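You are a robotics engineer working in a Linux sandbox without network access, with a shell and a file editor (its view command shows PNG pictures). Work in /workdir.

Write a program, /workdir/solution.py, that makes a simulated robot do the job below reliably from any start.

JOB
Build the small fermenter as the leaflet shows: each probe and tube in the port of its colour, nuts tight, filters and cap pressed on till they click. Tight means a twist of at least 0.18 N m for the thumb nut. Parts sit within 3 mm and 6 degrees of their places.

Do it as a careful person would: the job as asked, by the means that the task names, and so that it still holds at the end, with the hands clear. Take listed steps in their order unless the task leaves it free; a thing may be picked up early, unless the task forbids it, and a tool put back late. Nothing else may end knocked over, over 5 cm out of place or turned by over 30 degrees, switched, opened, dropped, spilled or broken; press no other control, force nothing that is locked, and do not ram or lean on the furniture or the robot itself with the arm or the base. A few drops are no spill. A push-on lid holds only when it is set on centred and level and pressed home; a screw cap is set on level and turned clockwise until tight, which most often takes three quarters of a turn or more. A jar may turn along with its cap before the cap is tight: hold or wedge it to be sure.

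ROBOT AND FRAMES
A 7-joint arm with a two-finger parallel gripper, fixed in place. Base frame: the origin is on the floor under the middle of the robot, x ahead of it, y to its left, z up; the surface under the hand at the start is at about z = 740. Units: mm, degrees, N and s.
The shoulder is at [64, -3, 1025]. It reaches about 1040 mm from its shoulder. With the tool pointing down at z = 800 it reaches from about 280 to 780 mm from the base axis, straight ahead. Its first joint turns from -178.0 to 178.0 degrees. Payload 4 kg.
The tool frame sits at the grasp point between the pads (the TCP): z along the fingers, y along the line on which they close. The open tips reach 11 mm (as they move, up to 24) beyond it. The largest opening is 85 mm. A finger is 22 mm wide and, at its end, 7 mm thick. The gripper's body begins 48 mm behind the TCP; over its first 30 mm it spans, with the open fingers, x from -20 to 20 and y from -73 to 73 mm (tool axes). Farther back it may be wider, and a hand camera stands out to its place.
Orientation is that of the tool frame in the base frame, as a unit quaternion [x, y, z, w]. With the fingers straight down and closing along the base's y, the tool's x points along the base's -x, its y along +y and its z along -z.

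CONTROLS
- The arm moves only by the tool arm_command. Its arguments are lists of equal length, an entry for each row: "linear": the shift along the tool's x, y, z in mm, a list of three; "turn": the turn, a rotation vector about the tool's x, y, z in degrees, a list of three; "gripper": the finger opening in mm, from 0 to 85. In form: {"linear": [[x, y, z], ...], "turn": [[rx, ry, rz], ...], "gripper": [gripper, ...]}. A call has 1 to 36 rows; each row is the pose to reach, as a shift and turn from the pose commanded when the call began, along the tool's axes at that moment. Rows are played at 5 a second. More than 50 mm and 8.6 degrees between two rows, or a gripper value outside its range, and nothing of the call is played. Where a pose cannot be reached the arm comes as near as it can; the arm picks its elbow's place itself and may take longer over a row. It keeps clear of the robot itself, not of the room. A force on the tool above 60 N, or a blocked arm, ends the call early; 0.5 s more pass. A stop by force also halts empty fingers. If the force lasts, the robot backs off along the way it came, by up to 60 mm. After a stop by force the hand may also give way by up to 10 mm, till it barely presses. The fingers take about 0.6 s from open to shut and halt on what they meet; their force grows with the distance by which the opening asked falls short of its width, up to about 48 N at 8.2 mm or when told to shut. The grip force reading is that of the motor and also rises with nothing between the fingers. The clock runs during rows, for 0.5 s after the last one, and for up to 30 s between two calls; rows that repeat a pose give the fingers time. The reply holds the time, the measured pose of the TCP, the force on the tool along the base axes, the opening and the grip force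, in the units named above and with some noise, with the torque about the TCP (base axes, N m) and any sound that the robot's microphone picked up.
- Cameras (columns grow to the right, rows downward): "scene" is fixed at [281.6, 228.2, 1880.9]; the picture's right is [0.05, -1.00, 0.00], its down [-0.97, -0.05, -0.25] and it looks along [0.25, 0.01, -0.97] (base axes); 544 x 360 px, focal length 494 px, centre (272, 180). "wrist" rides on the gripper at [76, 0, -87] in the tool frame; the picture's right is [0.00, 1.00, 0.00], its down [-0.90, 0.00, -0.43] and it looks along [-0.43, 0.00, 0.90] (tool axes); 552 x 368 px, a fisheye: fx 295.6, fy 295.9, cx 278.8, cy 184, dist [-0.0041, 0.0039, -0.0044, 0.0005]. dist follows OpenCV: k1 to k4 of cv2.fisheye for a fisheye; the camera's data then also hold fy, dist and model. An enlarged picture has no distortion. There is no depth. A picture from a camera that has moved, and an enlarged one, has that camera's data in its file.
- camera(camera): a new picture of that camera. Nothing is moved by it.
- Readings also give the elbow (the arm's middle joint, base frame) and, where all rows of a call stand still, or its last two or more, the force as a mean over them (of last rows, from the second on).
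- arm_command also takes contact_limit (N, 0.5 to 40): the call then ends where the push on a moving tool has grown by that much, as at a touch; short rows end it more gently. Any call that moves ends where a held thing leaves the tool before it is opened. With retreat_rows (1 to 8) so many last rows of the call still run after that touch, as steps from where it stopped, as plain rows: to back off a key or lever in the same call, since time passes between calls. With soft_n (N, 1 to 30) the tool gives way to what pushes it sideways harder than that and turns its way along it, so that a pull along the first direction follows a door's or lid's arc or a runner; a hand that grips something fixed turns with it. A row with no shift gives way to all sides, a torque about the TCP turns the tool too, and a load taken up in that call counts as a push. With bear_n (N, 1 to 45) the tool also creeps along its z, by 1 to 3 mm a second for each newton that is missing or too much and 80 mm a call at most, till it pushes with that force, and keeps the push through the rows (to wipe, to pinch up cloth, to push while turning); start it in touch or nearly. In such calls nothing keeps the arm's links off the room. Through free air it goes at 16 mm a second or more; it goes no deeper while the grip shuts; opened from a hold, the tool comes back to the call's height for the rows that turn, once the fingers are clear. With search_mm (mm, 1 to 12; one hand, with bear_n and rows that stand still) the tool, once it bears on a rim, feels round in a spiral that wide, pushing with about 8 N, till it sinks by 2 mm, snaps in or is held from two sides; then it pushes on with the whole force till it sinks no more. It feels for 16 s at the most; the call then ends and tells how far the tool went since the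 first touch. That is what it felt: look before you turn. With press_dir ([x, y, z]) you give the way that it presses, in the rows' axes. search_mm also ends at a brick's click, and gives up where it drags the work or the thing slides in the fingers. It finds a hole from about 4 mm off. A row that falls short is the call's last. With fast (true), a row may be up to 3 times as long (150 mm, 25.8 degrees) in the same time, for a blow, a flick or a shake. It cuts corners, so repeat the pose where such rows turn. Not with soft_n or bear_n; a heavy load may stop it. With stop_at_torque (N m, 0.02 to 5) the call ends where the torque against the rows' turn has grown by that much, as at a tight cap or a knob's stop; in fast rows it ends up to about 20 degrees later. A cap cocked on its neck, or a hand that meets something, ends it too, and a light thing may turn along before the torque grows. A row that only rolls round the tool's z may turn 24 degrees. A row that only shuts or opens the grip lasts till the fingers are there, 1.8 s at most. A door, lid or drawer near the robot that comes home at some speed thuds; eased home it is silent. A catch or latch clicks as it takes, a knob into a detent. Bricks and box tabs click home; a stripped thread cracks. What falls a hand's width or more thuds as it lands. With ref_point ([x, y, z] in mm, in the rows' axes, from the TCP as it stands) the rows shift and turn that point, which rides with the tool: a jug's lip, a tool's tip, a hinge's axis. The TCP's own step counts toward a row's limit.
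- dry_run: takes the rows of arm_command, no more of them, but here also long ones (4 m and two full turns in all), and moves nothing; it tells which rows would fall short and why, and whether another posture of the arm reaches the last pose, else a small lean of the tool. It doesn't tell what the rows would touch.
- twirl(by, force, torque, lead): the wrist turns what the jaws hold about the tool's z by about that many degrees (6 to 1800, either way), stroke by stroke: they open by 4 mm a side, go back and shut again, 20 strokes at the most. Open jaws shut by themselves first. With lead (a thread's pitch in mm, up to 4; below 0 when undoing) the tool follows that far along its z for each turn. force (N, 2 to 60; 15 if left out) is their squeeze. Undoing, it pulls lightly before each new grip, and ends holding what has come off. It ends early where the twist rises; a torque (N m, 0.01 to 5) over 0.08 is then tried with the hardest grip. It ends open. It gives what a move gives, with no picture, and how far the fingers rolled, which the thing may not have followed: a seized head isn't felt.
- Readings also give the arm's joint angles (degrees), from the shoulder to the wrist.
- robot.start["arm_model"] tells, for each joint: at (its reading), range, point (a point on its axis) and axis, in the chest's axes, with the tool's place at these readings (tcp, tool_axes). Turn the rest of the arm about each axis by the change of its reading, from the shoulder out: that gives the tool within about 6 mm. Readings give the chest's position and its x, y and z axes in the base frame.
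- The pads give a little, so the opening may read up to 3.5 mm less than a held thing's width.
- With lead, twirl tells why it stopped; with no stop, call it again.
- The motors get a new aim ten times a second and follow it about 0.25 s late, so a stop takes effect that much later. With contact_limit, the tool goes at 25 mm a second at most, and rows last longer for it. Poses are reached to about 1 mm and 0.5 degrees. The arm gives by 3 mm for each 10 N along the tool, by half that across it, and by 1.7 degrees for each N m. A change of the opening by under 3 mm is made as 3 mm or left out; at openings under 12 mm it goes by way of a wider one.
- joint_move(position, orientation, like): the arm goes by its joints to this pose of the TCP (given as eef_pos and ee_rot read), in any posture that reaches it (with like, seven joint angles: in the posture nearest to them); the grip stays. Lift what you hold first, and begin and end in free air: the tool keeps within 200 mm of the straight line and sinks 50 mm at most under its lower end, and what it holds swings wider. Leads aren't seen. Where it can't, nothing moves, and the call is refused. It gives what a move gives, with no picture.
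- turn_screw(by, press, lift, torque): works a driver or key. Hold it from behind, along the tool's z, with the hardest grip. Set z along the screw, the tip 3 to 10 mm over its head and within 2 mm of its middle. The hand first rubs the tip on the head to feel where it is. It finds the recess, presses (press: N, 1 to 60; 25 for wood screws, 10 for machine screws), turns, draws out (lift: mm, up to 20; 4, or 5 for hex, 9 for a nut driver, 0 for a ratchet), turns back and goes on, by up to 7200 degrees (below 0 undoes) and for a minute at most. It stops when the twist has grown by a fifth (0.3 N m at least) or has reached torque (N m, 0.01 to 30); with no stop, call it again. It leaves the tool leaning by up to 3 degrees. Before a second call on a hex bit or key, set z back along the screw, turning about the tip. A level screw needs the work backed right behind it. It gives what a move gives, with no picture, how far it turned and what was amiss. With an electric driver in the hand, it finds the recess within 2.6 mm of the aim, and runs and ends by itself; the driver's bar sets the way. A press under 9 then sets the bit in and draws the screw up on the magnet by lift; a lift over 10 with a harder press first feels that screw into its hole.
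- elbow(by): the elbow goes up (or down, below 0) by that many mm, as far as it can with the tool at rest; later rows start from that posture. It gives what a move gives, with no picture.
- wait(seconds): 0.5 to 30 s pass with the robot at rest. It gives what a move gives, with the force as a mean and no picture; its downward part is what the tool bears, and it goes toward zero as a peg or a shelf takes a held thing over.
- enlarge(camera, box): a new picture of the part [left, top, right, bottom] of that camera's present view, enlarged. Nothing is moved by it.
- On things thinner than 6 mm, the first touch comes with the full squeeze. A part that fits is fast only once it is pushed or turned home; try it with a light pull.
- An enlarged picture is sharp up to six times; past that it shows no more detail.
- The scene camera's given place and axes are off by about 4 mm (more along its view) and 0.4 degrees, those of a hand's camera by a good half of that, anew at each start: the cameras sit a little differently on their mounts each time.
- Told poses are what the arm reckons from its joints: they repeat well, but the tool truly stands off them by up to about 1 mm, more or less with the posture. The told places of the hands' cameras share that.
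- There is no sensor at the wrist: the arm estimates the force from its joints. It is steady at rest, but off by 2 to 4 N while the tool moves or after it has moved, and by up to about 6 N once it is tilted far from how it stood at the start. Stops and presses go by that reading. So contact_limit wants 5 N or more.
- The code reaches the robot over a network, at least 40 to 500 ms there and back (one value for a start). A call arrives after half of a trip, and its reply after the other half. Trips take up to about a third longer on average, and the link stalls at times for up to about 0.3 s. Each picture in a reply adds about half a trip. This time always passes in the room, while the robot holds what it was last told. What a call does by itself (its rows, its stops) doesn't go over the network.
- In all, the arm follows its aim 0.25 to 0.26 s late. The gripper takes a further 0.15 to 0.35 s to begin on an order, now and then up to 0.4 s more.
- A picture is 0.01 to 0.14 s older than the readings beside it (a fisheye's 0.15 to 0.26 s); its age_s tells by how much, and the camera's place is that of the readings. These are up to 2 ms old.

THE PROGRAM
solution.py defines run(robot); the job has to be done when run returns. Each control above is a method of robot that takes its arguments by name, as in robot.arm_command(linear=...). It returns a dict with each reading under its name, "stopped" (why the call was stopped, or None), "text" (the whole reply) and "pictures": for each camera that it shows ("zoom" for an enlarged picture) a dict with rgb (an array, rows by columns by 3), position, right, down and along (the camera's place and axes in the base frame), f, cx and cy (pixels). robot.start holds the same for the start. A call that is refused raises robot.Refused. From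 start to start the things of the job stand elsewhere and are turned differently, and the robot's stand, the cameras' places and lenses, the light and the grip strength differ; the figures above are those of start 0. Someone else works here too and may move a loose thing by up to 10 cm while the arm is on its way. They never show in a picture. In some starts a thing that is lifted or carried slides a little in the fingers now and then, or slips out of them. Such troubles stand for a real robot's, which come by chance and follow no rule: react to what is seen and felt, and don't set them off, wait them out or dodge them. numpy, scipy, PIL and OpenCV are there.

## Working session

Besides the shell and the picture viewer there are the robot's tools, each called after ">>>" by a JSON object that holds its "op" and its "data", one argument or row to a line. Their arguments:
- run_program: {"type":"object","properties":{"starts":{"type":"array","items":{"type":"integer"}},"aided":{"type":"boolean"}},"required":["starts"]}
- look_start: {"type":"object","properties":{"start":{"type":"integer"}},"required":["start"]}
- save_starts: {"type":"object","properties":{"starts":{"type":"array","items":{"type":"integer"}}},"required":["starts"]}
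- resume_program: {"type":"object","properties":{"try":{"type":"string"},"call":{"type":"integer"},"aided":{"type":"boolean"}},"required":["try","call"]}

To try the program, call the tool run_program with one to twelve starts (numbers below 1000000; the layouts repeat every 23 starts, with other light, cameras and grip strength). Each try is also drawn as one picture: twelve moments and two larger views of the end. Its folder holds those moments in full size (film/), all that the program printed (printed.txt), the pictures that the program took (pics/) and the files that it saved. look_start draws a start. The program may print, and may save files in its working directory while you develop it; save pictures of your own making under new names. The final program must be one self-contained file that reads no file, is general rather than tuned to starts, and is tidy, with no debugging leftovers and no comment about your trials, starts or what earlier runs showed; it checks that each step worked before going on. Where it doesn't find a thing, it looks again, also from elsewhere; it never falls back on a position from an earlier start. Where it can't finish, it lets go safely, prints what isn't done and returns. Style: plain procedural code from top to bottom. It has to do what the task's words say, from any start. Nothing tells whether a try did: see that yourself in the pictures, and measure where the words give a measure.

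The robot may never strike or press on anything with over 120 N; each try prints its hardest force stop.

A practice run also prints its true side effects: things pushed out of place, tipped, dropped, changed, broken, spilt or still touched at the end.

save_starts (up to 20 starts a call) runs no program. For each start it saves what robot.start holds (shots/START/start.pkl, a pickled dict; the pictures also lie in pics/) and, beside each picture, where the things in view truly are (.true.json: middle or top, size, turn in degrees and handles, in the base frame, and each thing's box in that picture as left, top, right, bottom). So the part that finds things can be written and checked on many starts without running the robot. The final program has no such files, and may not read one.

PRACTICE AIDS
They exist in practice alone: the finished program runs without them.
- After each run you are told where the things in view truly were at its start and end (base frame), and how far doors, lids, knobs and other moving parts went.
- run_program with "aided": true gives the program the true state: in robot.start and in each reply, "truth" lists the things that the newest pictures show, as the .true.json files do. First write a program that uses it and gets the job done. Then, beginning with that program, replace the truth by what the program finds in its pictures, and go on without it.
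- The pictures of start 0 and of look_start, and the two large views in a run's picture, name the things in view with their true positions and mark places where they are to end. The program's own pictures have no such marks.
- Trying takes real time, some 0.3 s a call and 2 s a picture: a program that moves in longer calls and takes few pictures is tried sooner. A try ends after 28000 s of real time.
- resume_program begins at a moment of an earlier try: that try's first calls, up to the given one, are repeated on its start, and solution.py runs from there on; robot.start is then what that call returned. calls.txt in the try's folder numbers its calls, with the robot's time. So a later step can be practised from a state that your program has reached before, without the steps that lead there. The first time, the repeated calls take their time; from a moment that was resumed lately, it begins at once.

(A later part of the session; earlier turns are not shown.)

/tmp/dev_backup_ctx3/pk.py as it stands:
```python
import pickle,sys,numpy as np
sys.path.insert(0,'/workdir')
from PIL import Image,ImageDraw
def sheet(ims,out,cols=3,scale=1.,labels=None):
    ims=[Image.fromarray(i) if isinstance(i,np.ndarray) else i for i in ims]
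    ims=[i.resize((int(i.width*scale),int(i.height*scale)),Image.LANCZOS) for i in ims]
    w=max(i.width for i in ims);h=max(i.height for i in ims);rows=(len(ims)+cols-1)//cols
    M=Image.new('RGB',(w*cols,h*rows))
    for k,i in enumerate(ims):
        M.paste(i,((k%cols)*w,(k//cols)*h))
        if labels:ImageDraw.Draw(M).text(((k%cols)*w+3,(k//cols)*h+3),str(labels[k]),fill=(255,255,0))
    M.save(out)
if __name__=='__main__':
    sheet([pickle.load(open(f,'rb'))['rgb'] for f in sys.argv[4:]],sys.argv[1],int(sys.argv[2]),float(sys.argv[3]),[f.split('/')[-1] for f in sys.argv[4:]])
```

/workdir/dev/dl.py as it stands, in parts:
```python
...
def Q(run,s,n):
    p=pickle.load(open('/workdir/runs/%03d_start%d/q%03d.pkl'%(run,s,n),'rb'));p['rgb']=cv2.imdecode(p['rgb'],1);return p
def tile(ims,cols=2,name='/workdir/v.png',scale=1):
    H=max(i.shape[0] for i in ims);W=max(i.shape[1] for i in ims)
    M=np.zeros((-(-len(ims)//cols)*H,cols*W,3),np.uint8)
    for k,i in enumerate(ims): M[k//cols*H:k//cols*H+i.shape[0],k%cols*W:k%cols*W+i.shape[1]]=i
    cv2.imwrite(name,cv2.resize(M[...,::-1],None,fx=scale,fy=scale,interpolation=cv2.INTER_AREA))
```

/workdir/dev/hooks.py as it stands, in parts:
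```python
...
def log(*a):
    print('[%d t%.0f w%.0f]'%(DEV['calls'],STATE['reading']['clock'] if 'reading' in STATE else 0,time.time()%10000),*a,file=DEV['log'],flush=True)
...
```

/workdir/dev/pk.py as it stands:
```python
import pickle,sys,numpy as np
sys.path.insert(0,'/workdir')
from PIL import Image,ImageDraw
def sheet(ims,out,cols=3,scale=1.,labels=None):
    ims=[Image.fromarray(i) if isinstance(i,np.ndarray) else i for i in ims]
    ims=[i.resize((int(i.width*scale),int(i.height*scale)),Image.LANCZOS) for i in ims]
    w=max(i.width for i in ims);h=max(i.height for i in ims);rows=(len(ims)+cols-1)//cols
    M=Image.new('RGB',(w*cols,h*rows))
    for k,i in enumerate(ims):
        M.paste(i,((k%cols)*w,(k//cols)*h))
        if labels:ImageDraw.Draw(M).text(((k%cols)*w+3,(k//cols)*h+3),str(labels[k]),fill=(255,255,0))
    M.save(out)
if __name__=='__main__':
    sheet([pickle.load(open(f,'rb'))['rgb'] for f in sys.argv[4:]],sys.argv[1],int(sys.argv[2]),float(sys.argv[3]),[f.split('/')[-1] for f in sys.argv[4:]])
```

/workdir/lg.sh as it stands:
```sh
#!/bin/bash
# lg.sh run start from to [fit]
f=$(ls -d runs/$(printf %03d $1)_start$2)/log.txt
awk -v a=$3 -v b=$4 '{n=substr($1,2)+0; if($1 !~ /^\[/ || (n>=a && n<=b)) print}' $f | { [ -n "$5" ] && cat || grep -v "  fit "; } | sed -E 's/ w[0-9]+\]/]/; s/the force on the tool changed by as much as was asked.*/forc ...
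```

```bash
cd /workdir; ./lg.sh 28 6 60 145 fit | grep -v "^.*fit f.*d \[.*xx" | cut -c1-210 | head -90
```

```text
[60 t128] fit f060_033 [620.15 210.39 740. ] d [2.58 2.21 0. ] tilt [0. 0.] yaw -94.3 s 0.67
[60 t128] fit f060_034 [620.14 210.38 740. ] d [2.57 2.2 0. ] tilt [0. 0.] yaw -94.3 s 0.67
[60 t128] fit f060_035 [620.13 210.39 740. ] d [2.56 2.21 0. ] tilt [0. 0.] yaw -94.3 s 0.67
[60 t128] resight -> True
[60 t128] find_assembly -> None
[60 t128] == checkpoint begun
[60 t128] ==== step 0 shaft
[60 t128] plan_grip shaft -> {'cost': 0.2, 'lean': 3.0, 'offset': (0, 0), 'take': 0.0, 'give': 20.0, 'fall': 0.0}
[64 t135] fit f064_036 [ 702.83 -119.44 745. ] d [ 2.16 -3.88 0. ] tilt [0.22 0.08] yaw -0.0 s 0.69
[66 t136] {'cl': 8.0} pos [ 703.7 -119. 873.8] F [2.0, -1.2, 0.6] M [0.17, 0.49, 0.18] op 22.8 
[69 t142] take shaft -> True
[73 t148] fit f073_037 [618.43 209.04 802.73] d [-2.01 -0.94 -0.08] tilt [0.67 0.43] yaw 19.7 s 0.57
[73 t148] fit f073_038 [617.87 208.89 789.71] d [-0.79 -0.2 -2.33] tilt [0.34 0.23] yaw 19.7 s 0.59
[73 t148] check_load -> (True, array([ -9.9 , 0.33, 128.94]), array([ 3.9 , -0.03, -57.17]))
[74 t148] fit f074_039 [620.07 210.39 740. ] d [-0.08 0.01 0. ] tilt [0. 0.] yaw -94.4 s 0.66
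[74 t148] fit f074_040 [620.07 210.42 740. ] d [-0.08 0.03 0. ] tilt [0. 0.] yaw -94.5 s 0.66
[74 t148] fit f074_041 [620.05 210.4 740. ] d [-0.1 0.01 0. ] tilt [0. 0.] yaw -94.4 s 0.66
[74 t148] resight -> True
[76 t150] {'cl': 9.0} pos [621.1 211.3 905.1] F [0.8, -1.0, 1.1] M [-0.15, 0.19, 0.0] op 8.1 stopped in row 7: force
[77 t152] fit f077_042 [620.1 210.78 776.21] d [-0.81 -0.3 -0.09] tilt [-0.09 0.03] yaw 19.7 s 0.56
[77 t152] fit f077_043 [619.99 210.77 775.41] d [0.19 0.1 1.02] tilt [-2.12 -0.73] yaw 19.7 s 0.57
[77 t152] check_load -> (True, array([-10.76, 0.34, 128.97]), array([ 4.03, -0.06, -57.16]))
[78 t152] {'bear_n': 12.0, 'search_mm': 4.0, 'press_dir': [-0.06799519941861037, 0.0004935988018071371, 0.9976855262136692]} pos [617.3 208.3 904.3] F [9.1, 1.3, 7.1] M [0.21, 0.43, 0.21] op 7.5 the t
[79 t171] {'cl': 9.0} pos [617.5 208.3 904.3] F [1.8, -1.2, 0.9] M [0.2, 0.54, 0.23] op 7.5 stopped in row 4: force
[81 t173] {'cl': 10.0} pos [617.2 208.1 930.9] F [1.2, -0.7, -0.2] M [0.04, 0.35, -0.03] op 7.5 
[85 t179] fit f085_044 [620.82 210.51 802.43] d [-0.38 0.5 -0.02] tilt [-0.06 -0.04] yaw 20.1 s 0.57
[85 t179] fit f085_045 [621.79 211.02 790.74] d [ 0.96 0.56 -1.73] tilt [-1.12 -0.61] yaw 20.1 s 0.58
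[85 t179] check_load -> (True, array([-10.94, -0.26, 128.98]), array([ 4.01, 0.24, -57.16]))
[86 t179] fit f086_046 [620.14 210.13 740. ] d [ 0.07 -0.26 0. ] tilt [0. 0.] yaw -94.4 s 0.66
[86 t179] fit f086_047 [620.16 210.15 740. ] d [ 0.09 -0.25 0. ] tilt [0. 0.] yaw -94.4 s 0.66
[86 t179] fit f086_048 [620.15 210.16 740. ] d [ 0.08 -0.24 0. ] tilt [0. 0.] yaw -94.4 s 0.66
[86 t179] resight -> True
[88 t182] {'cl': 12.0} pos [622.5 211.7 904.9] F [0.6, -1.7, 1.4] M [0.17, 0.38, 0.03] op 7.5 stopped in row 8: force
[89 t184] fit f089_049 [620.28 210.18 775.86] d [-0.98 -0.62 -0.03] tilt [0.41 0.2 ] yaw 19.6 s 0.57
[89 t184] fit f089_050 [620.61 210.3 776.18] d [0.34 0.12 1.47] tilt [-1.52 -0.49] yaw 19.6 s 0.57
[89 t184] check_load -> (True, array([-12.08, -0.01, 128.93]), array([ 4.4 , 0.13, -57.13]))
[90 t184] {'bear_n': 12.0, 'search_mm': 4.0, 'press_dir': [-0.06991654253836456, -0.0041947351399308636, 0.9975440247310327]} pos [619.4 211.1 903.9] F [0.9, -1.3, 9.7] M [-0.01, 0.43, 0.02] op 7.5 th
[91 t202] {'cl': 9.0} pos [620. 211. 903.9] F [0.4, -1.0, 0.5] M [-0.04, 0.45, 0.14] op 7.5 stopped in row 5: force
[93 t205] {'cl': 10.0} pos [620.7 210.9 930.7] F [0.5, -0.5, -0.3] M [-0.04, 0.27, 0.11] op 7.5 
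[97 t211] fit f097_051 [617.69 209.1 802.32] d [-3.15 -1.36 0.16] tilt [1.1 0.42] yaw 19.8 s 0.58
[97 t211] fit f097_052 [618.49 209.4 795.06] d [-0.17 -0.05 1.24] tilt [1.54 0.59] yaw 19.8 s 0.59
[97 t211] check_load -> (True, array([-15.47, 0.19, 128.5 ]), array([ 5.68, 0.03, -57.02]))
[101 t217] fit f101_053 [620.11 210.09 740. ] d [-0.03 -0.05 0. ] tilt [0. 0.] yaw -94.3 s 0.66
[101 t217] fit f101_054 [620.14 210.04 740. ] d [ 0. -0.09 0. ] tilt [0. 0.] yaw -94.3 s 0.66
[101 t217] fit f101_055 [620.12 210.05 740. ] d [-0.01 -0.09 0. ] tilt [0. 0.] yaw -94.3 s 0.66
[101 t217] resight -> True
[101 t217] find_assembly -> None
[104 t221] fit f104_056 [622.56 210.53 802.34] d [ 1.95 0.74 -0.13] tilt [-0.43 -0.02] yaw 19.8 s 0.58
[104 t221] fit f104_057 [622.47 210.47 800.17] d [ 0.17 0.05 -1.42] tilt [-1.07 -0.27] yaw 19.8 s 0.58
[104 t221] check_load -> (True, array([-13.41, 0.17, 128.84]), array([ 5.25, 0.04, -57.06]))
[106 t223] {'cl': 15.0} pos [621.9 211.5 904. ] F [1.6, -0.6, -0.2] M [0.08, 0.4, 0.1] op 7.5 stopped in row 9: force
[107 t226] fit f107_058 [619.8 210.25 774.49] d [-1.94 -0.71 -0.1 ] tilt [0.34 0.15] yaw 19.8 s 0.57
[107 t226] fit f107_059 [620.75 210.56 777.23] d [0.21 0.03 0.72] tilt [-1.86 -0.59] yaw 19.8 s 0.57
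[107 t226] check_load -> (True, array([-15.48, 0.17, 128.74]), array([ 5.9 , 0.02, -57. ]))
[108 t226] {'bear_n': 12.0, 'search_mm': 4.0, 'press_dir': [-0.09167111577945727, -0.000669477134496194, 0.9957891133830072]} pos [617.2 207.8 903. ] F [6.0, 0.6, 6.7] M [0.27, 0.35, 0.09] op 7.5 the 
[109 t244] {'cl': 9.0} pos [617.3 207.8 903. ] F [1.3, -1.7, 0.8] M [0.16, 0.46, 0.12] op 7.5 stopped in row 4: force
[111 t246] {'cl': 10.0} pos [617.5 208.3 931.4] F [1.0, -1.2, -0.5] M [0.16, 0.3, -0.03] op 7.5 
[111 t248] insert -> False
[115 t254] fit f115_060 [ 707.1 -119.25 801.68] d [ 3.51 0.88 -0.2 ] tilt [-1.62 -0.24] yaw -0.2 s 0.54
[115 t254] fit f115_061 [ 707.29 -119.23 801.12] d [-0.56 0.02 -0.29] tilt [-1.75 -0.26] yaw -0.2 s 0.54
[115 t254] check_load -> (True, array([-12.01, -0.71, 129.29]), array([ 4.26, 0.43, -57.14]))
[117 t256] {'cl': 10.0} pos [ 706.2 -119.1 891.9] F [0.7, -0.7, 0.2] M [0.01, 0.22, 0.17] op 7.5 stopped in row 14: force
[123 t269] fit f123_062 [620.25 210.52 740. ] d [0.14 0.44 0. ] tilt [0. 0.] yaw -94.3 s 0.66
[123 t269] fit f123_063 [620.24 210.53 740. ] d [0.13 0.44 0. ] tilt [0. 0.] yaw -94.3 s 0.66
[123 t269] fit f123_064 [620.27 210.53 740. ] d [0.16 0.44 0. ] tilt [0. 0.] yaw -94.3 s 0.66
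[123 t269] resight -> True
[123 t269] find_assembly -> None
[123 t269] plan_grip shaft -> {'cost': 0.1, 'lean': 3.0, 'offset': (0, 0), 'take': 0.0, 'give': 20.0, 'fall': 0.0}
[127 t275] fit f127_065 [ 701.96 -119.88 745. ] d [-1.31 -0.59 0. ] tilt [0.2 0.05] yaw -0.2 s 0.66
[129 t277] {'cl': 8.0} pos [ 702.4 -119.5 874.2] F [1.1, -1.0, 1.3] M [0.14, 0.46, 0.19] op 22.5 
[132 t283] take shaft -> True
[136 t289] fit f136_066 [617.75 209.61 802.41] d [-2.96 -1.39 -0.15] tilt [1.37 0.23] yaw 19.8 s 0.58
[136 t289] fit f136_067 [619.34 210.3 796.41] d [-0.54 -0.1 -1.86] tilt [-1.45 -0.91] yaw 19.8 s 0.63
[136 t289] check_load -> (True, array([-10.28, 0.17, 128.28]), array([ 4.53, 0.1 , -57.12]))
[137 t289] fit f137_068 [620.35 210.32 740. ] d [ 0.11 -0.21 0. ] tilt [0. 0.] yaw -94.4 s 0.65
[137 t289] fit f137_069 [620.34 210.3 740. ] d [ 0.09 -0.23 0. ] tilt [0. 0.] yaw -94.5 s 0.65
[137 t289] fit f137_070 [620.35 210.32 740. ] d [ 0.1 -0.21 0. ] tilt [0. 0.] yaw -94.5 s 0.65
[137 t289] resight -> True
[139 t291] {'cl': 9.0} pos [620.2 210.7 884.3] F [0.0, -1.0, 1.3] M [0.09, 0.28, 0.16] op 7.5 
[139 t294] insert -> True
[142 t298] fit f142_071 [620.1 210.32 740. ] d [-0.25 0. 0. ] tilt [0. 0.] yaw -94.4 s 0.67
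[142 t298] fit f142_072 [620.09 210.29 740. ] d [-0.26 -0.02 0. ] tilt [0. 0.] yaw -94.4 s 0.67
[142 t298] fit f142_073 [620.09 210.31 740. ] d [-0.27 -0. 0. ] tilt [0. 0.] yaw -94.5 s 0.67
[142 t298] resight -> True
[143 t298] fit f143_074 [620.52 210.53 756. ] d [0.42 0.21 0. ] tilt [-0.16 -0.03] yaw 19.8 s 0.72
[143 t298] in_place shaft -> True
[143 t298] confirm shaft -> True
[143 t298] == checkpoint 00
[143 t298] ==== step 1 impeller
[143 t298] plan_grip impeller -> {'cost': 5.6, 'lean': 3.0, 'offset': (0, 0), 'take': 389.8, 'give': 20.0, 'fall': 42.0}
```

```bash
cd /workdir; for f in runs/02[468]_start*/log.txt; do awk '/==== step 0 /{p=1} /==== step 1 /{p=0} p&&/plan_grip shaft/{match($0,/lean.: [-0-9.]+/);printf "%s ",substr($0,RSTART+7,RLENGTH-7)} p&&/check_load/{gsub(/.*True, /,"");gsub(/array|[()]| +/,"");printf "%s ",$0} p&&/limit.: (9|1[245])/{printf "%s ",(/stopped/?"S":"i")} END{print FILENAME}' $f | cut -c1-200; done; cat > dev/b11.py <<'E'
exec(open('/workdir/dev/dl.py').read())
ims=[Q(28,6,n)['rgb'] for n in (73,77,136)]+[cv2.imread(glob.glob('runs/028_start6/f%03d_*.jpg'%n)[0])[...,::-1] for n in (73,77,136)]
tile(ims,3)
E
python dev/b11.py
```

```text
0.0 [0.24,-0.6,128.38],[0.17,0.4,-57.3]1.8s i runs/024_start0/log.txt
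0.0 [-3.15,0.15,128.74],[1.62,0.04,-57.28]1.6s i runs/024_start1/log.txt
6.0 [-12.66,-0.32,129.17],[5.87,0.21,-57.]1.5s i runs/024_start11/log.txt
6.0 [-13.58,-0.39,128.75],[6.06,0.22,-56.98]2.5s i runs/024_start2/log.txt
0.0 [-0.13,-0.78,128.61],[0.3,0.55,-57.3]2.1s i runs/024_start5/log.txt
3.0 [-7.49,0.07,129.37],[3.29,0.16,-57.21]1.7s i runs/024_start6/log.txt
3.0 [-12.02,0.06,129.02],[5.24,0.13,-57.06]2.0s S [-12.22,0.08,129.16],[5.28,0.14,-57.06]2.8s S i runs/026_start10/log.txt
0.0 [-0.88,0.06,128.87],[-0.02,0.39,-57.3]3.7s i runs/026_start12/log.txt
3.0 [-6.87,-0.55,129.28],[2.86,0.17,-57.23]3.7s i runs/026_start13/log.txt
0.0 [0.38,0.19,128.76],[-0.27,-0.13,-57.3]2.3s i runs/026_start14/log.txt
6.0 [-14.8,0.12,128.7],[6.32,0.13,-56.95]3.3s i runs/026_start15/log.txt
6.0 [-14.03,-0.36,128.86],[5.85,0.17,-57.]3.0s i runs/026_start16/log.txt
0.0 [-0.05,0.09,128.45],[0.2,-0.13,-57.3]2.2s i runs/026_start17/log.txt
0.0 [-0.73,0.39,128.12],[0.4,0.05,-57.3]3.7s i runs/026_start3/log.txt
0.0 [-4.44,0.12,128.25],[1.75,-0.05,-57.27]4.1s i runs/026_start4/log.txt
0.0 [-1.41,0.08,128.7],[0.01,0.07,-57.3]2.3s i runs/026_start7/log.txt
3.0 [-9.69,0.4,128.6],[4.5,0.16,-57.12]3.5s i runs/026_start8/log.txt
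6.0 [-13.96,0.59,128.98],[6.3,-0.48,-56.95]1.9s i runs/026_start9/log.txt
0.0 [-0.55,58.67,24.14],[0.29,0.09,-57.3]1.3s i [-4.24,-0.28,41.04],[6.05,0.04,-56.98]1.8s i [-12.58,-0.35,14.52],[57.06,-0.17,-5.25]2.7s [12.28,-0.33,13.64],[-57.3,0.01,-0.59]2.2s [11.9,-0.27,13.74],
3.0 [-9.83,0.17,128.77],[4.58,0.05,-57.12]1.9s i runs/028_start1/log.txt
6.0 [-13.85,-0.27,128.94],[6.11,0.24,-56.97]1.8s i runs/028_start2/log.txt
0.0 [107.67,0.85,22.49],[-57.3,-0.44,-0.31]1.8s [-97.98,1.17,73.67],[51.7,-0.19,-24.71]1.6s S [-95.39,1.54,77.42],[50.76,-0.43,-26.59]1.8s [-93.7,1.37,78.15],[50.58,-0.35,-26.92]1.8s i runs/028_start3
0.0 [-0.94,0.01,128.92],[0.16,-0.07,-57.3]2.7s i runs/028_start4/log.txt
3.0 [-6.99,-0.94,128.4],[3.19,0.51,-57.21]1.7s i runs/028_start5/log.txt
3.0 [-9.9,0.33,128.94],[3.9,-0.03,-57.17]1.7s S [-10.76,0.34,128.97],[4.03,-0.06,-57.16]1.9s S [-10.94,-0.26,128.98],[4.01,0.24,-57.16]1.9s S [-12.08,-0.01,128.93],[4.4,0.13,-57.13]1.7s S [-15.47,0.19
0.0 [-0.86,59.05,23.64],[0.61,-0.03,-57.3]2.0s i [-12.61,0.37,40.95],[14.5,-0.18,-55.44]2.4s S [-1.41,0.13,27.18],[0.47,0.42,-57.3]2.6s S [-1.48,0.14,27.27],[0.62,0.44,-57.3]3.9s [-28.89,0.57,104.44],
```

View /workdir/v.png

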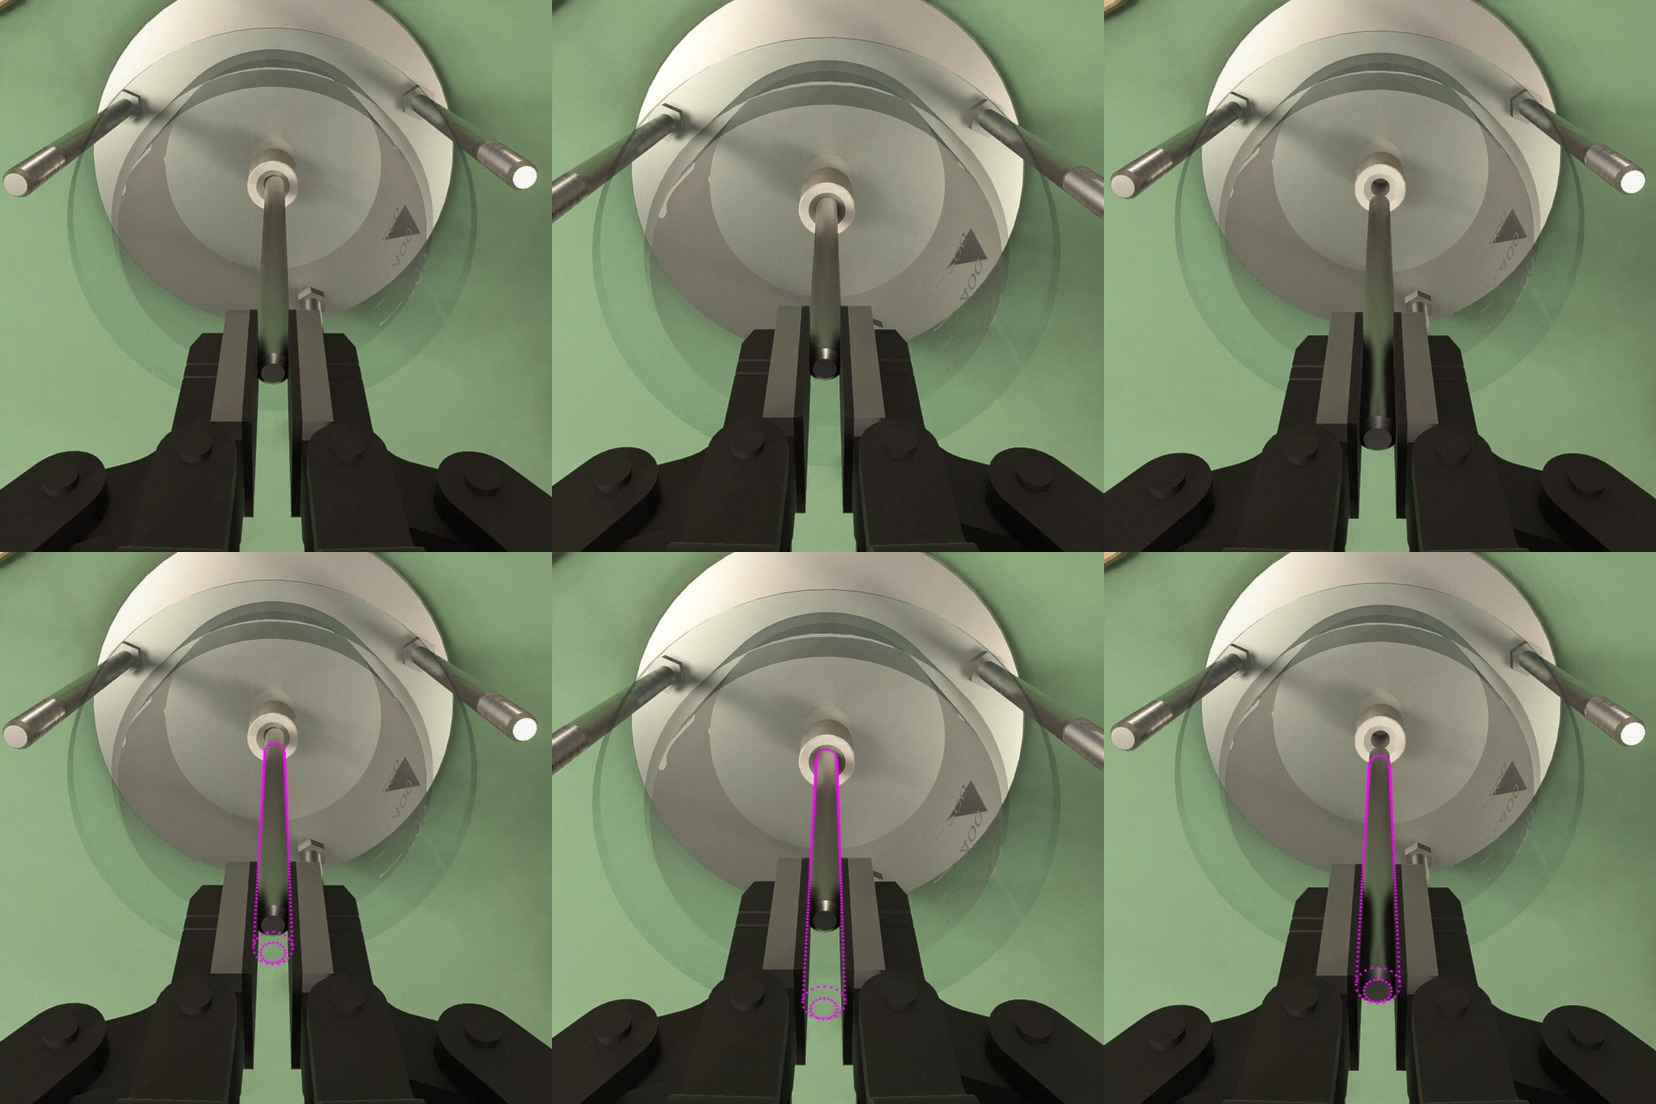

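```bash
cd /workdir; ./lg.sh 28 4 164 212 | cut -c1-230; ./lg.sh 28 2 273 310 | cut -c1-230; grep -h "search_mm" runs/028_start{2,4}/log.txt | sed -E 's/.*op [0-9.]+ //' | cut -c1-100
```

```text
[164 t373] in_place gasket -> True
[164 t373] confirm gasket -> True
[164 t373] == checkpoint 04
[164 t373] ==== step 5 plate
[164 t373] plan_grip nut -> {'cost': 1.9, 'lean': 6.0, 'offset': (0, 0), 'take': 290.0, 'give': 330.0, 'fall': 0.0}
[164 t373] plan_grip plate -> {'cost': 0.2, 'lean': 0.0, 'offset': (0, 0), 'take': 64.0, 'give': 330.0, 'fall': 0.0}
[169 t386] resight -> True
[176 t399] {'cl': 8.0} pos [611.2 321.9 780.2] F [1.2, -0.2, 0.6] M [0.1, 0.21, 0.19] op 44.4 
[179 t406] take plate -> True
[183 t414] check_load -> (True, array([ 0.11, -0.19, 41.12]), array([ -0.28, -0.03, -57.3 ]))
[185 t417] {'cl': 9.0} pos [641.2 79.7 917.5] F [1.1, 0.4, -1.1] M [-0.04, 0.03, 0.13] op 29.3 stopped in row 10: force
[186 t420] check_load -> (True, array([ 0.08, 0.02, 41.24]), array([ -0.39, 0.06, -57.3 ]))
[187 t420] {'bear_n': 12.0, 'search_mm': 4.0, 'press_dir': [0.004898439983113922, 0.0005831342372883246, 0.999987832546073]} pos [639.8 77.3 914.9] F [2.8, -2.2, 3.0] M [0.1, 0.16, 0.08] op 28.3 the t
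[188 t439] {'cl': 9.0} pos [639.5 77.4 914.8] F [2.0, 0.2, -2.4] M [0.21, 0.2, 0.16] op 28.3 stopped in row 3: force
[190 t442] {'cl': 10.0} pos [640. 77.6 953.5] F [2.6, 0.1, -3.7] M [0.06, 0.38, -0.1] op 28.3 
[194 t448] check_load -> (True, array([-0.12, 0.03, 38.39]), array([ -0.28, -0.42, -57.3 ]))
[196 t451] {'cl': 12.0} pos [641.7 79.4 914.7] F [1.7, -1.5, -1.8] M [0.23, 0.22, 0.13] op 28.3 stopped in row 11: force
[197 t454] check_load -> (True, array([-0.61, 0.14, 38.63]), array([ -0.28, -0.4 , -57.3 ]))
[198 t454] {'bear_n': 12.0, 'search_mm': 4.0, 'press_dir': [0.0048552752402175456, 0.007416641059608528, 0.9999607090969798]} pos [641.1 80.5 912. ] F [1.2, -1.1, 4.2] M [0.18, 0.14, -0.06] op 28.3 th
[199 t473] {'cl': 9.0} pos [640.8 80.4 912. ] F [1.5, -1.2, -0.8] M [0.28, 0.2, 0.13] op 28.3 stopped in row 3: force
[201 t476] {'cl': 10.0} pos [641.8 81. 950.8] F [2.3, -1.8, -1.7] M [0.32, 0.35, -0.08] op 28.3 
[205 t483] check_load -> (True, array([-0.82, -0.04, 36.44]), array([ 0.01, -0.56, -57.3 ]))
[207 t486] {'cl': 15.0} pos [642.2 79.2 886.1] F [1.7, -2.3, -0.6] M [0.3, 0.41, 0.28] op 28.3 
[207 t490] insert -> True
[210 t494] resight -> True
[211 t494] in_place plate -> True
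[211 t494] confirm plate -> True
[211 t494] == checkpoint 05
[211 t494] ==== step 6 nut
[211 t494] plan_grip nut -> {'cost': 0.2, 'lean': 0.0, 'offset': (0, 0), 'take': 60.0, 'give': 20.0, 'fall': 0.0}
[273 t469] in_place gasket -> True
[273 t469] confirm gasket -> True
[273 t469] == checkpoint 04
[273 t469] ==== step 5 plate
[273 t469] plan_grip cap -> {'cost': 0.0, 'lean': 0.0, 'offset': (0, 0), 'take': 30.0, 'give': 40.0, 'fall': 0.0}
[273 t469] plan_grip white filter -> {'cost': 2.4, 'lean': -8.0, 'offset': (0, 0), 'take': 170.0, 'give': 10.0, 'fall': 0.0}
[273 t469] plan_grip nut -> {'cost': 0.1, 'lean': 0.0, 'offset': (0, 0), 'take': 30.0, 'give': 20.0, 'fall': 0.0}
[273 t469] plan_grip nut -> {'cost': 0.0, 'lean': 3.0, 'offset': (0, 0), 'take': 30.0, 'give': 30.0, 'fall': 0.0}
[273 t469] plan_grip plate -> {'cost': 4.0, 'lean': 20.0, 'offset': (0, 0), 'take': 29.6, 'give': 110.0, 'fall': 0.0}
[278 t486] resight -> True
[285 t500] {'cl': 8.0} pos [677.2 494.2 782.8] F [-0.9, -0.6, 0.7] M [-0.18, 0.01, 0.32] op 43.8 
[288 t506] take plate -> True
[292 t515] check_load -> (True, array([-12.94, 0.18, 40.87]), array([ 19.31, -0.07, -53.95]))
[294 t518] {'cl': 9.0} pos [674.5 173.2 919.5] F [1.4, 1.2, -0.7] M [-0.45, 0.12, 0.2] op 29.0 stopped in row 10: force
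[295 t520] check_load -> (True, array([-13.4 , -0.12, 41.14]), array([ 19.25, 0.31, -53.97]))
[296 t520] {'bear_n': 12.0, 'search_mm': 4.0, 'press_dir': [-0.33704372322141507, 0.0011986586721477246, 0.9414882324566962]} pos [675.1 174.9 917.7] F [-0.6, -0.2, 4.9] M [-0.5, 0.22, 0.39] op 28.3 t
[297 t539] {'cl': 9.0} pos [675. 174.9 917.6] F [-0.1, 0.9, -1.0] M [-0.47, -0.22, 0.21] op 28.3 stopped in row 4: force
[299 t541] {'cl': 10.0} pos [674.8 175.7 955.1] F [-0.3, 0.5, -4.5] M [-0.29, -0.1, 0.18] op 28.3 
[303 t547] check_load -> (True, array([-13.11, 0.12, 39.24]), array([ 19.03, 0.15, -54.05]))
[305 t550] {'cl': 12.0} pos [673.6 173.8 891.7] F [1.4, 1.4, -0.9] M [-0.42, 0.14, 0.29] op 28.3 
[305 t554] insert -> True
[308 t557] resight -> True
[309 t557] in_place plate -> True
[309 t557] confirm plate -> True
[309 t557] == checkpoint 05
[309 t557] ==== step 6 nut
[309 t557] plan_grip nut -> {'cost': 0.2, 'lean': 0.0, 'offset': (0, 0), 'take': 30.0, 'give': 10.0, 'fall': 0.0}
the tool went since the first touch: [0.3, 1.8, -2.0]
the tool went since the first touch: [-1.8, -2.3, -2.9]
the tool went since the first touch: [-0.3, 1.3, -2.6]
the tool went since the first touch: [-1.8, 0.2, -6.9] | stopped in row 4: it sank and bears again, 
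the tool went since the first touch: [-0.7, -0.3, -5.0] | stopped in row 4: it sank and bears again,
```

```bash
cd /workdir; cat > dev/b12.py <<'E'
import re,glob,numpy as np
for f in sorted(glob.glob('runs/02[468]_start*/log.txt')):
    L=open(f).read().split('\n');kind=''
    for i,l in enumerate(L):
        m=re.search(r'==== step \d+ (.*)',l)
        if m: kind=m.group(1)
        if 'check_load ->' in l:
            P=[]
            for x in L[i-2:i]:
                m=re.search(r'fit (\S+) \[(.*?)\] d \[(.*?)\] tilt \[(.*?)\] yaw \S+ s (\S+)',x)
                P.append((m.group(1),np.array(m.group(2).split(),float),np.array(m.group(4).split(),float),float(m.group(5))))
            d=P[1][1]-P[0][1]
            if P[1][3]>P[0][3]+.07 and np.linalg.norm(d)>1.5 or P[0][3]<.42: print(f[5:-8],kind,P[0][0],'d',d.round(1),'tilt',(P[1][2]-P[0][2]).round(1),P[0][3],P[1][3])
E
python dev/b12.py
```

```text
024_start11 sleeve f115_042 d [ 0.8  0.3 -1. ] tilt [-1.2 -0.5] 0.17 0.47
024_start11 impeller f136_049 d [-0.1 -0.2 -0.3] tilt [0.1 0.6] 0.41 0.42
024_start5 impeller f093_035 d [-2.5 -0.9 -2.9] tilt [0.3 0.8] 0.41 0.45
024_start6 sleeve f115_042 d [ 0.   0.2 -2.5] tilt [-0.4 -0.1] 0.43 0.55
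024_start6 white filter f766_150 d [ 0.3 -0.3 -4.9] tilt [0.3 0.2] 0.06 0.5
026_start12 impeller f104_046 d [-3.5 -0.9 -2.6] tilt [0. 1.] 0.35 0.37
026_start13 impeller f094_042 d [-3.3 -0.5 -2.6] tilt [ 1.6 -0.1] 0.34 0.38
026_start13 impeller f136_056 d [-2.1 -0.4 -2.2] tilt [-0.3  0.3] 0.38 0.42
026_start14 impeller f112_046 d [-2.8 -0.9 -2.2] tilt [0.8 0.1] 0.32 0.36
026_start14 sleeve f143_055 d [0.9 0.3 1.9] tilt [-1.6 -0.5] 0.3 0.46
026_start15 impeller f093_042 d [-2.4 -0.1 -1.5] tilt [1.  0.9] 0.35 0.39
026_start15 red probe f604_122 d [ 1.   0.1 -8.3] tilt [-1.3 -0.2] 0.39 0.63
026_start16 impeller f094_042 d [-2.7 -0.9 -2.3] tilt [0.5 0.1] 0.34 0.37
026_start16 motor f643_144 d [-7.9  2.9  3.5] tilt [ 4.7 -1.9] 0.25 0.41
026_start16 motor f649_147 d [-3.1  1.7  0.6] tilt [ 2.6 -0.8] 0.4 0.41
026_start16 motor f673_150 d [-3.4 -0.5 -6.2] tilt [4.1 0.3] 0.44 0.81
026_start16 cap f694_156 d [-0.9 -0.1 -0.3] tilt [-0.3 -0.2] 0.22 0.58
026_start17 impeller f093_042 d [0.3 0.1 0.4] tilt [-0.1 -0.2] 0.33 0.34
026_start17 impeller f135_056 d [-0.2 -0.1 -0.2] tilt [0.5 0.1] 0.41 0.42
026_start3 impeller f094_042 d [-2.8 -0.3 -2.9] tilt [ 0.3 -0.1] 0.41 0.45
026_start4 impeller f098_044 d [-3.4 -0.6 -2.8] tilt [1.2 0.5] 0.34 0.38
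026_start4 blue filter f780_179 d [-0.1  0.9 -0.4] tilt [0.3 0.1] 0.27 0.66
026_start7 nut f409_099 d [ 2.2 -5.3  1.2] tilt [-3.9  8.3] 0.16 0.48
026_start7 condenser f671_145 d [1.1 0.6 0.5] tilt [-1.5 -1. ] 0.36 0.56
026_start7 motor f734_163 d [-5.7  2.   4.3] tilt [ 2.8 -1.5] 0.28 0.46
026_start7 motor f764_169 d [5.1 2.5 2.3] tilt [-1.6 -2.9] 0.23 0.49
026_start7 motor f824_178 d [-11.6   1.2   3. ] tilt [ 7.7 -1. ] 0.26 0.48
026_start7 motor f830_181 d [ 1.5 -1.7 -4.4] tilt [-0.6  1. ] 0.45 0.8
026_start7 white filter f922_199 d [-0.9 -0.6  0.1] tilt [0.1 0.6] 0.27 0.64
026_start8 impeller f094_042 d [-3.4 -0.1 -8.7] tilt [1.1 0.1] 0.07 0.43
026_start9 impeller f095_042 d [-3.3  0.  -2.7] tilt [1.5 0. ] 0.34 0.39
026_start9 impeller f137_056 d [-2.4  0.1 -2.7] tilt [ 1.1 -0.2] 0.39 0.43
026_start9 nut f409_096 d [ 2.1  1.7 -0.2] tilt [-1.5 -0.4] 0.12 0.61
028_start1 sleeve f134_067 d [0.1 0.  0.1] tilt [0.  0.1] 0.41 0.41
028_start2 plate f303_206 d [ 0.1 -0.2  1. ] tilt [-0.2  0.6] 0.38 0.79
028_start2 harvest tube f567_345 d [-1.3 -0.9 -4.8] tilt [0.8 0.6] 0.31 0.6
028_start3 impeller f177_087 d [-2.8 -0.3 -3. ] tilt [ 0.6 -0.2] 0.41 0.45
028_start3 sleeve f198_098 d [-0. -0. -0.] tilt [-0.1  0.1] 0.41 0.41
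028_start4 impeller f094_048 d [-3.6 -0.6 -2.8] tilt [ 1.5 -0.1] 0.34 0.39
028_start4 sleeve f115_059 d [0. 0. 0.] tilt [-0.   0.1] 0.37 0.36
028_start4 impeller f136_070 d [-2.2 -0.5 -2.2] tilt [0.  0.2] 0.41 0.44
028_start4 plate f183_094 d [-0.1 -0.  -0.1] tilt [-0.1  0. ] 0.39 0.4
028_start4 plate f186_096 d [ 0. -0. -0.] tilt [ 0. -0.] 0.39 0.39
028_start4 plate f194_098 d [-0.3  0.3  1.8] tilt [ 0.4 -0.3] 0.29 0.4
028_start4 plate f197_100 d [-0.   0.  -0.2] tilt [0. 0.] 0.41 0.41
028_start4 cap f572_273 d [-0.8 -1.  -1.1] tilt [1.1 1.4] 0.26 0.28
028_start6 sleeve f188_092 d [-0.7  0.7 -0.4] tilt [-0.2  0. ] 0.18 0.53
028_start7 cap f380_184 d [-0.7 -0.4  1.7] tilt [-0.4 -0.6] 0.12 0.54
028_start7 cap f413_206 d [0.  0.1 0. ] tilt [-0.2 -0.2] 0.25 0.24
028_start7 white filter f456_242 d [-0.9 -0.3  0. ] tilt [ 0.2 -0.5] 0.27 0.65
```

```bash
cd /workdir; ./lg.sh 28 4 165 207 fit | grep fit | cut -c1-140; ./lg.sh 28 4 208 211 fit | grep fit | cut -c1-140;  ./lg.sh 28 2 274 309 fit | grep fit | cut -c1-140; cat > dev/b11.py <<'E'
exec(open('/workdir/dev/dl.py').read())
ims=[cv2.imread(glob.glob('runs/028_start%d/f%03d_*.jpg'%n)[0])[...,::-1] for n in ((4,183),(4,186),(4,169),(2,292),(2,295),(2,278))]
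tile(ims,3)
for s,n in ((4,169),(4,183),(4,186),(4,194),(4,205),(4,211),(2,278),(2,292),(2,303),(2,309)): print(s,n,[(t['name'],t['centre'],t['yaw'],t['tilt']) for t in Q(28,s,n)['truth'] if t['name'] in('head plate','fermenter vessel')])
E
python dev/b11.py
```

```text
[169 t386] fit f169_090 [641.19 79.92 740. ] d [0.16 0.54 0. ] tilt [0. 0.] yaw 178.2 s 0.59
[169 t386] fit f169_091 [641.21 79.92 740. ] d [0.18 0.55 0. ] tilt [0. 0.] yaw 178.2 s 0.59
[169 t386] fit f169_092 [641.24 79.95 740. ] d [0.21 0.57 0. ] tilt [0. 0.] yaw 178.2 s 0.59
[174 t397] fit f174_093 [611.59 322.04 740. ] d [-0.27 -0.25 0. ] tilt [0. 0.] yaw -87.9 s 0.79
[183 t414] fit f183_094 [641.42 80.08 911.88] d [-0.16 0.26 -0.42] tilt [-0.22 0.09] yaw 179.2 s 0.39
[183 t414] fit f183_095 [641.35 80.06 911.74] d [-0.07 -0.02 -0.14] tilt [-0.28 0.13] yaw 179.3 s 0.40
[186 t420] fit f186_096 [641.98 79.69 876.43] d [-0.13 -0.16 -0.12] tilt [-0.38 0.09] yaw 178.6 s 0.39
[186 t420] fit f186_097 [641.98 79.68 876.41] d [-0.01 -0.01 -0.02] tilt [-0.37 0.08] yaw 178.6 s 0.39
[194 t448] fit f194_098 [641.9 79.57 913.04] d [ 0.11 -0.24 1.03] tilt [-0.14 0.62] yaw 175.0 s 0.29
[194 t448] fit f194_099 [641.63 79.9 914.87] d [0.16 0.07 0.3 ] tilt [0.3 0.32] yaw 172.8 s 0.40
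[197 t454] fit f197_100 [641.67 79.72 876.07] d [-0.49 0.11 -0.25] tilt [-0.09 0.03] yaw 178.2 s 0.41
[197 t454] fit f197_101 [641.63 79.73 875.92] d [-0.04 0.01 -0.15] tilt [-0.07 0.08] yaw 178.3 s 0.41
[205 t483] fit f205_102 [641.25 79.84 914.09] d [-0.11 0.24 2.2 ] tilt [0.26 0.06] yaw 172.5 s 0.65
[205 t483] fit f205_103 [641.76 79.56 914.88] d [ 0.06 -0.06 0.29] tilt [0.02 0.13] yaw 172.4 s 0.70
[210 t494] fit f210_104 [641.92 79.83 740. ] d [ 0.73 -0.08 0. ] tilt [0. 0.] yaw 178.2 s 0.56
[210 t494] fit f210_105 [641.93 79.85 740. ] d [ 0.74 -0.06 0. ] tilt [0. 0.] yaw 178.2 s 0.56
[210 t494] fit f210_106 [641.95 79.84 740. ] d [ 0.76 -0.07 0. ] tilt [0. 0.] yaw 178.2 s 0.56
[211 t494] fit f211_107 [642.12 79.76 850. ] d [ 0.19 -0.07 0. ] tilt [0. 0.] yaw 178.3 s 0.61
[278 t486] fit f278_198 [673.33 174.49 740. ] d [-0.32 0.27 0. ] tilt [0. 0.] yaw 173.1 s 0.64
[278 t486] fit f278_199 [673.3 174.47 740. ] d [-0.34 0.25 0. ] tilt [0. 0.] yaw 173.0 s 0.64
[278 t486] fit f278_200 [673.29 174.49 740. ] d [-0.35 0.27 0. ] tilt [0. 0.] yaw 173.1 s 0.64
[283 t498] fit f283_201 [678.56 495.16 740. ] d [0.13 0.13 0. ] tilt [0. 0.] yaw 92.8 s 0.79
[292 t515] fit f292_202 [673.49 174.07 912.62] d [0.08 0.23 0.46] tilt [ 0.2 -0.27] yaw 172.8 s 0.80
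[292 t515] fit f292_203 [673.48 174.11 912.73] d [-0.01 0.04 0.1 ] tilt [ 0.15 -0.37] yaw 172.8 s 0.80
[295 t520] fit f295_204 [674.25 174.74 876.53] d [-0.15 -0.42 -0.41] tilt [-0.16 -0.15] yaw 174.0 s 0.42
[295 t520] fit f295_205 [674.25 174.82 876.06] d [-0. 0.08 -0.47] tilt [ 0.09 -0.6 ] yaw 174.0 s 0.42
[303 t547] fit f303_206 [673.4 174.19 912.48] d [ 0.24 -0.04 0.89] tilt [ 0.2 -0.7] yaw 168.4 s 0.38
[303 t547] fit f303_207 [673.5 173.96 913.48] d [ 0.05 -0.06 0.5 ] tilt [ 0.04 -0.08] yaw 163.5 s 0.79
[308 t557] fit f308_208 [673.21 174.47 740. ] d [-0.12 -0.02 0. ] tilt [0. 0.] yaw 173.1 s 0.66
[308 t557] fit f308_209 [673.19 174.45 740. ] d [-0.14 -0.04 0. ] tilt [0. 0.] yaw 173.1 s 0.66
[308 t557] fit f308_210 [673.2 174.46 740. ] d [-0.13 -0.03 0. ] tilt [0. 0.] yaw 173.1 s 0.66
[309 t557] fit f309_211 [673.09 174.41 850. ] d [-0.12 -0.05 0. ] tilt [0. 0.] yaw 172.9 s 0.70
4 169 [('fermenter vessel', [641.0, 80.0, 808.0], -92.0, 0), ('head plate', [612.0, 322.0, 756.0], 2.0, 0)]
4 183 [('fermenter vessel', [641.0, 80.0, 808.0], -92.0, 0), ('head plate', [641.0, 80.0, 927.0], -96.0, 0)]
4 186 [('fermenter vessel', [641.0, 80.0, 808.0], -92.0, 0), ('head plate', [642.0, 80.0, 892.0], -97.0, 0)]
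4 194 [('fermenter vessel', [641.0, 80.0, 808.0], -92.0, 0), ('head plate', [642.0, 80.0, 931.0], -103.0, 1)]
4 205 [('fermenter vessel', [641.0, 80.0, 808.0], -92.0, 0), ('head plate', [642.0, 79.0, 930.0], -98.0, 0)]
4 211 [('fermenter vessel', [641.0, 80.0, 808.0], -92.0, 0), ('head plate', [642.0, 80.0, 866.0], -92.0, 0)]
2 278 [('fermenter vessel', [674.0, 175.0, 808.0], -97.0, 0), ('head plate', [678.0, 495.0, 756.0], -177.0, 0)]
2 292 [('fermenter vessel', [674.0, 175.0, 808.0], -97.0, 0), ('head plate', [673.0, 174.0, 928.0], -97.0, 0)]
2 303 [('fermenter vessel', [674.0, 175.0, 808.0], -97.0, 0), ('head plate', [673.0, 174.0, 929.0], -107.0, 0)]
2 309 [('fermenter vessel', [674.0, 175.0, 808.0], -97.0, 0), ('head plate', [673.0, 174.0, 866.0], -97.0, 0)]
```

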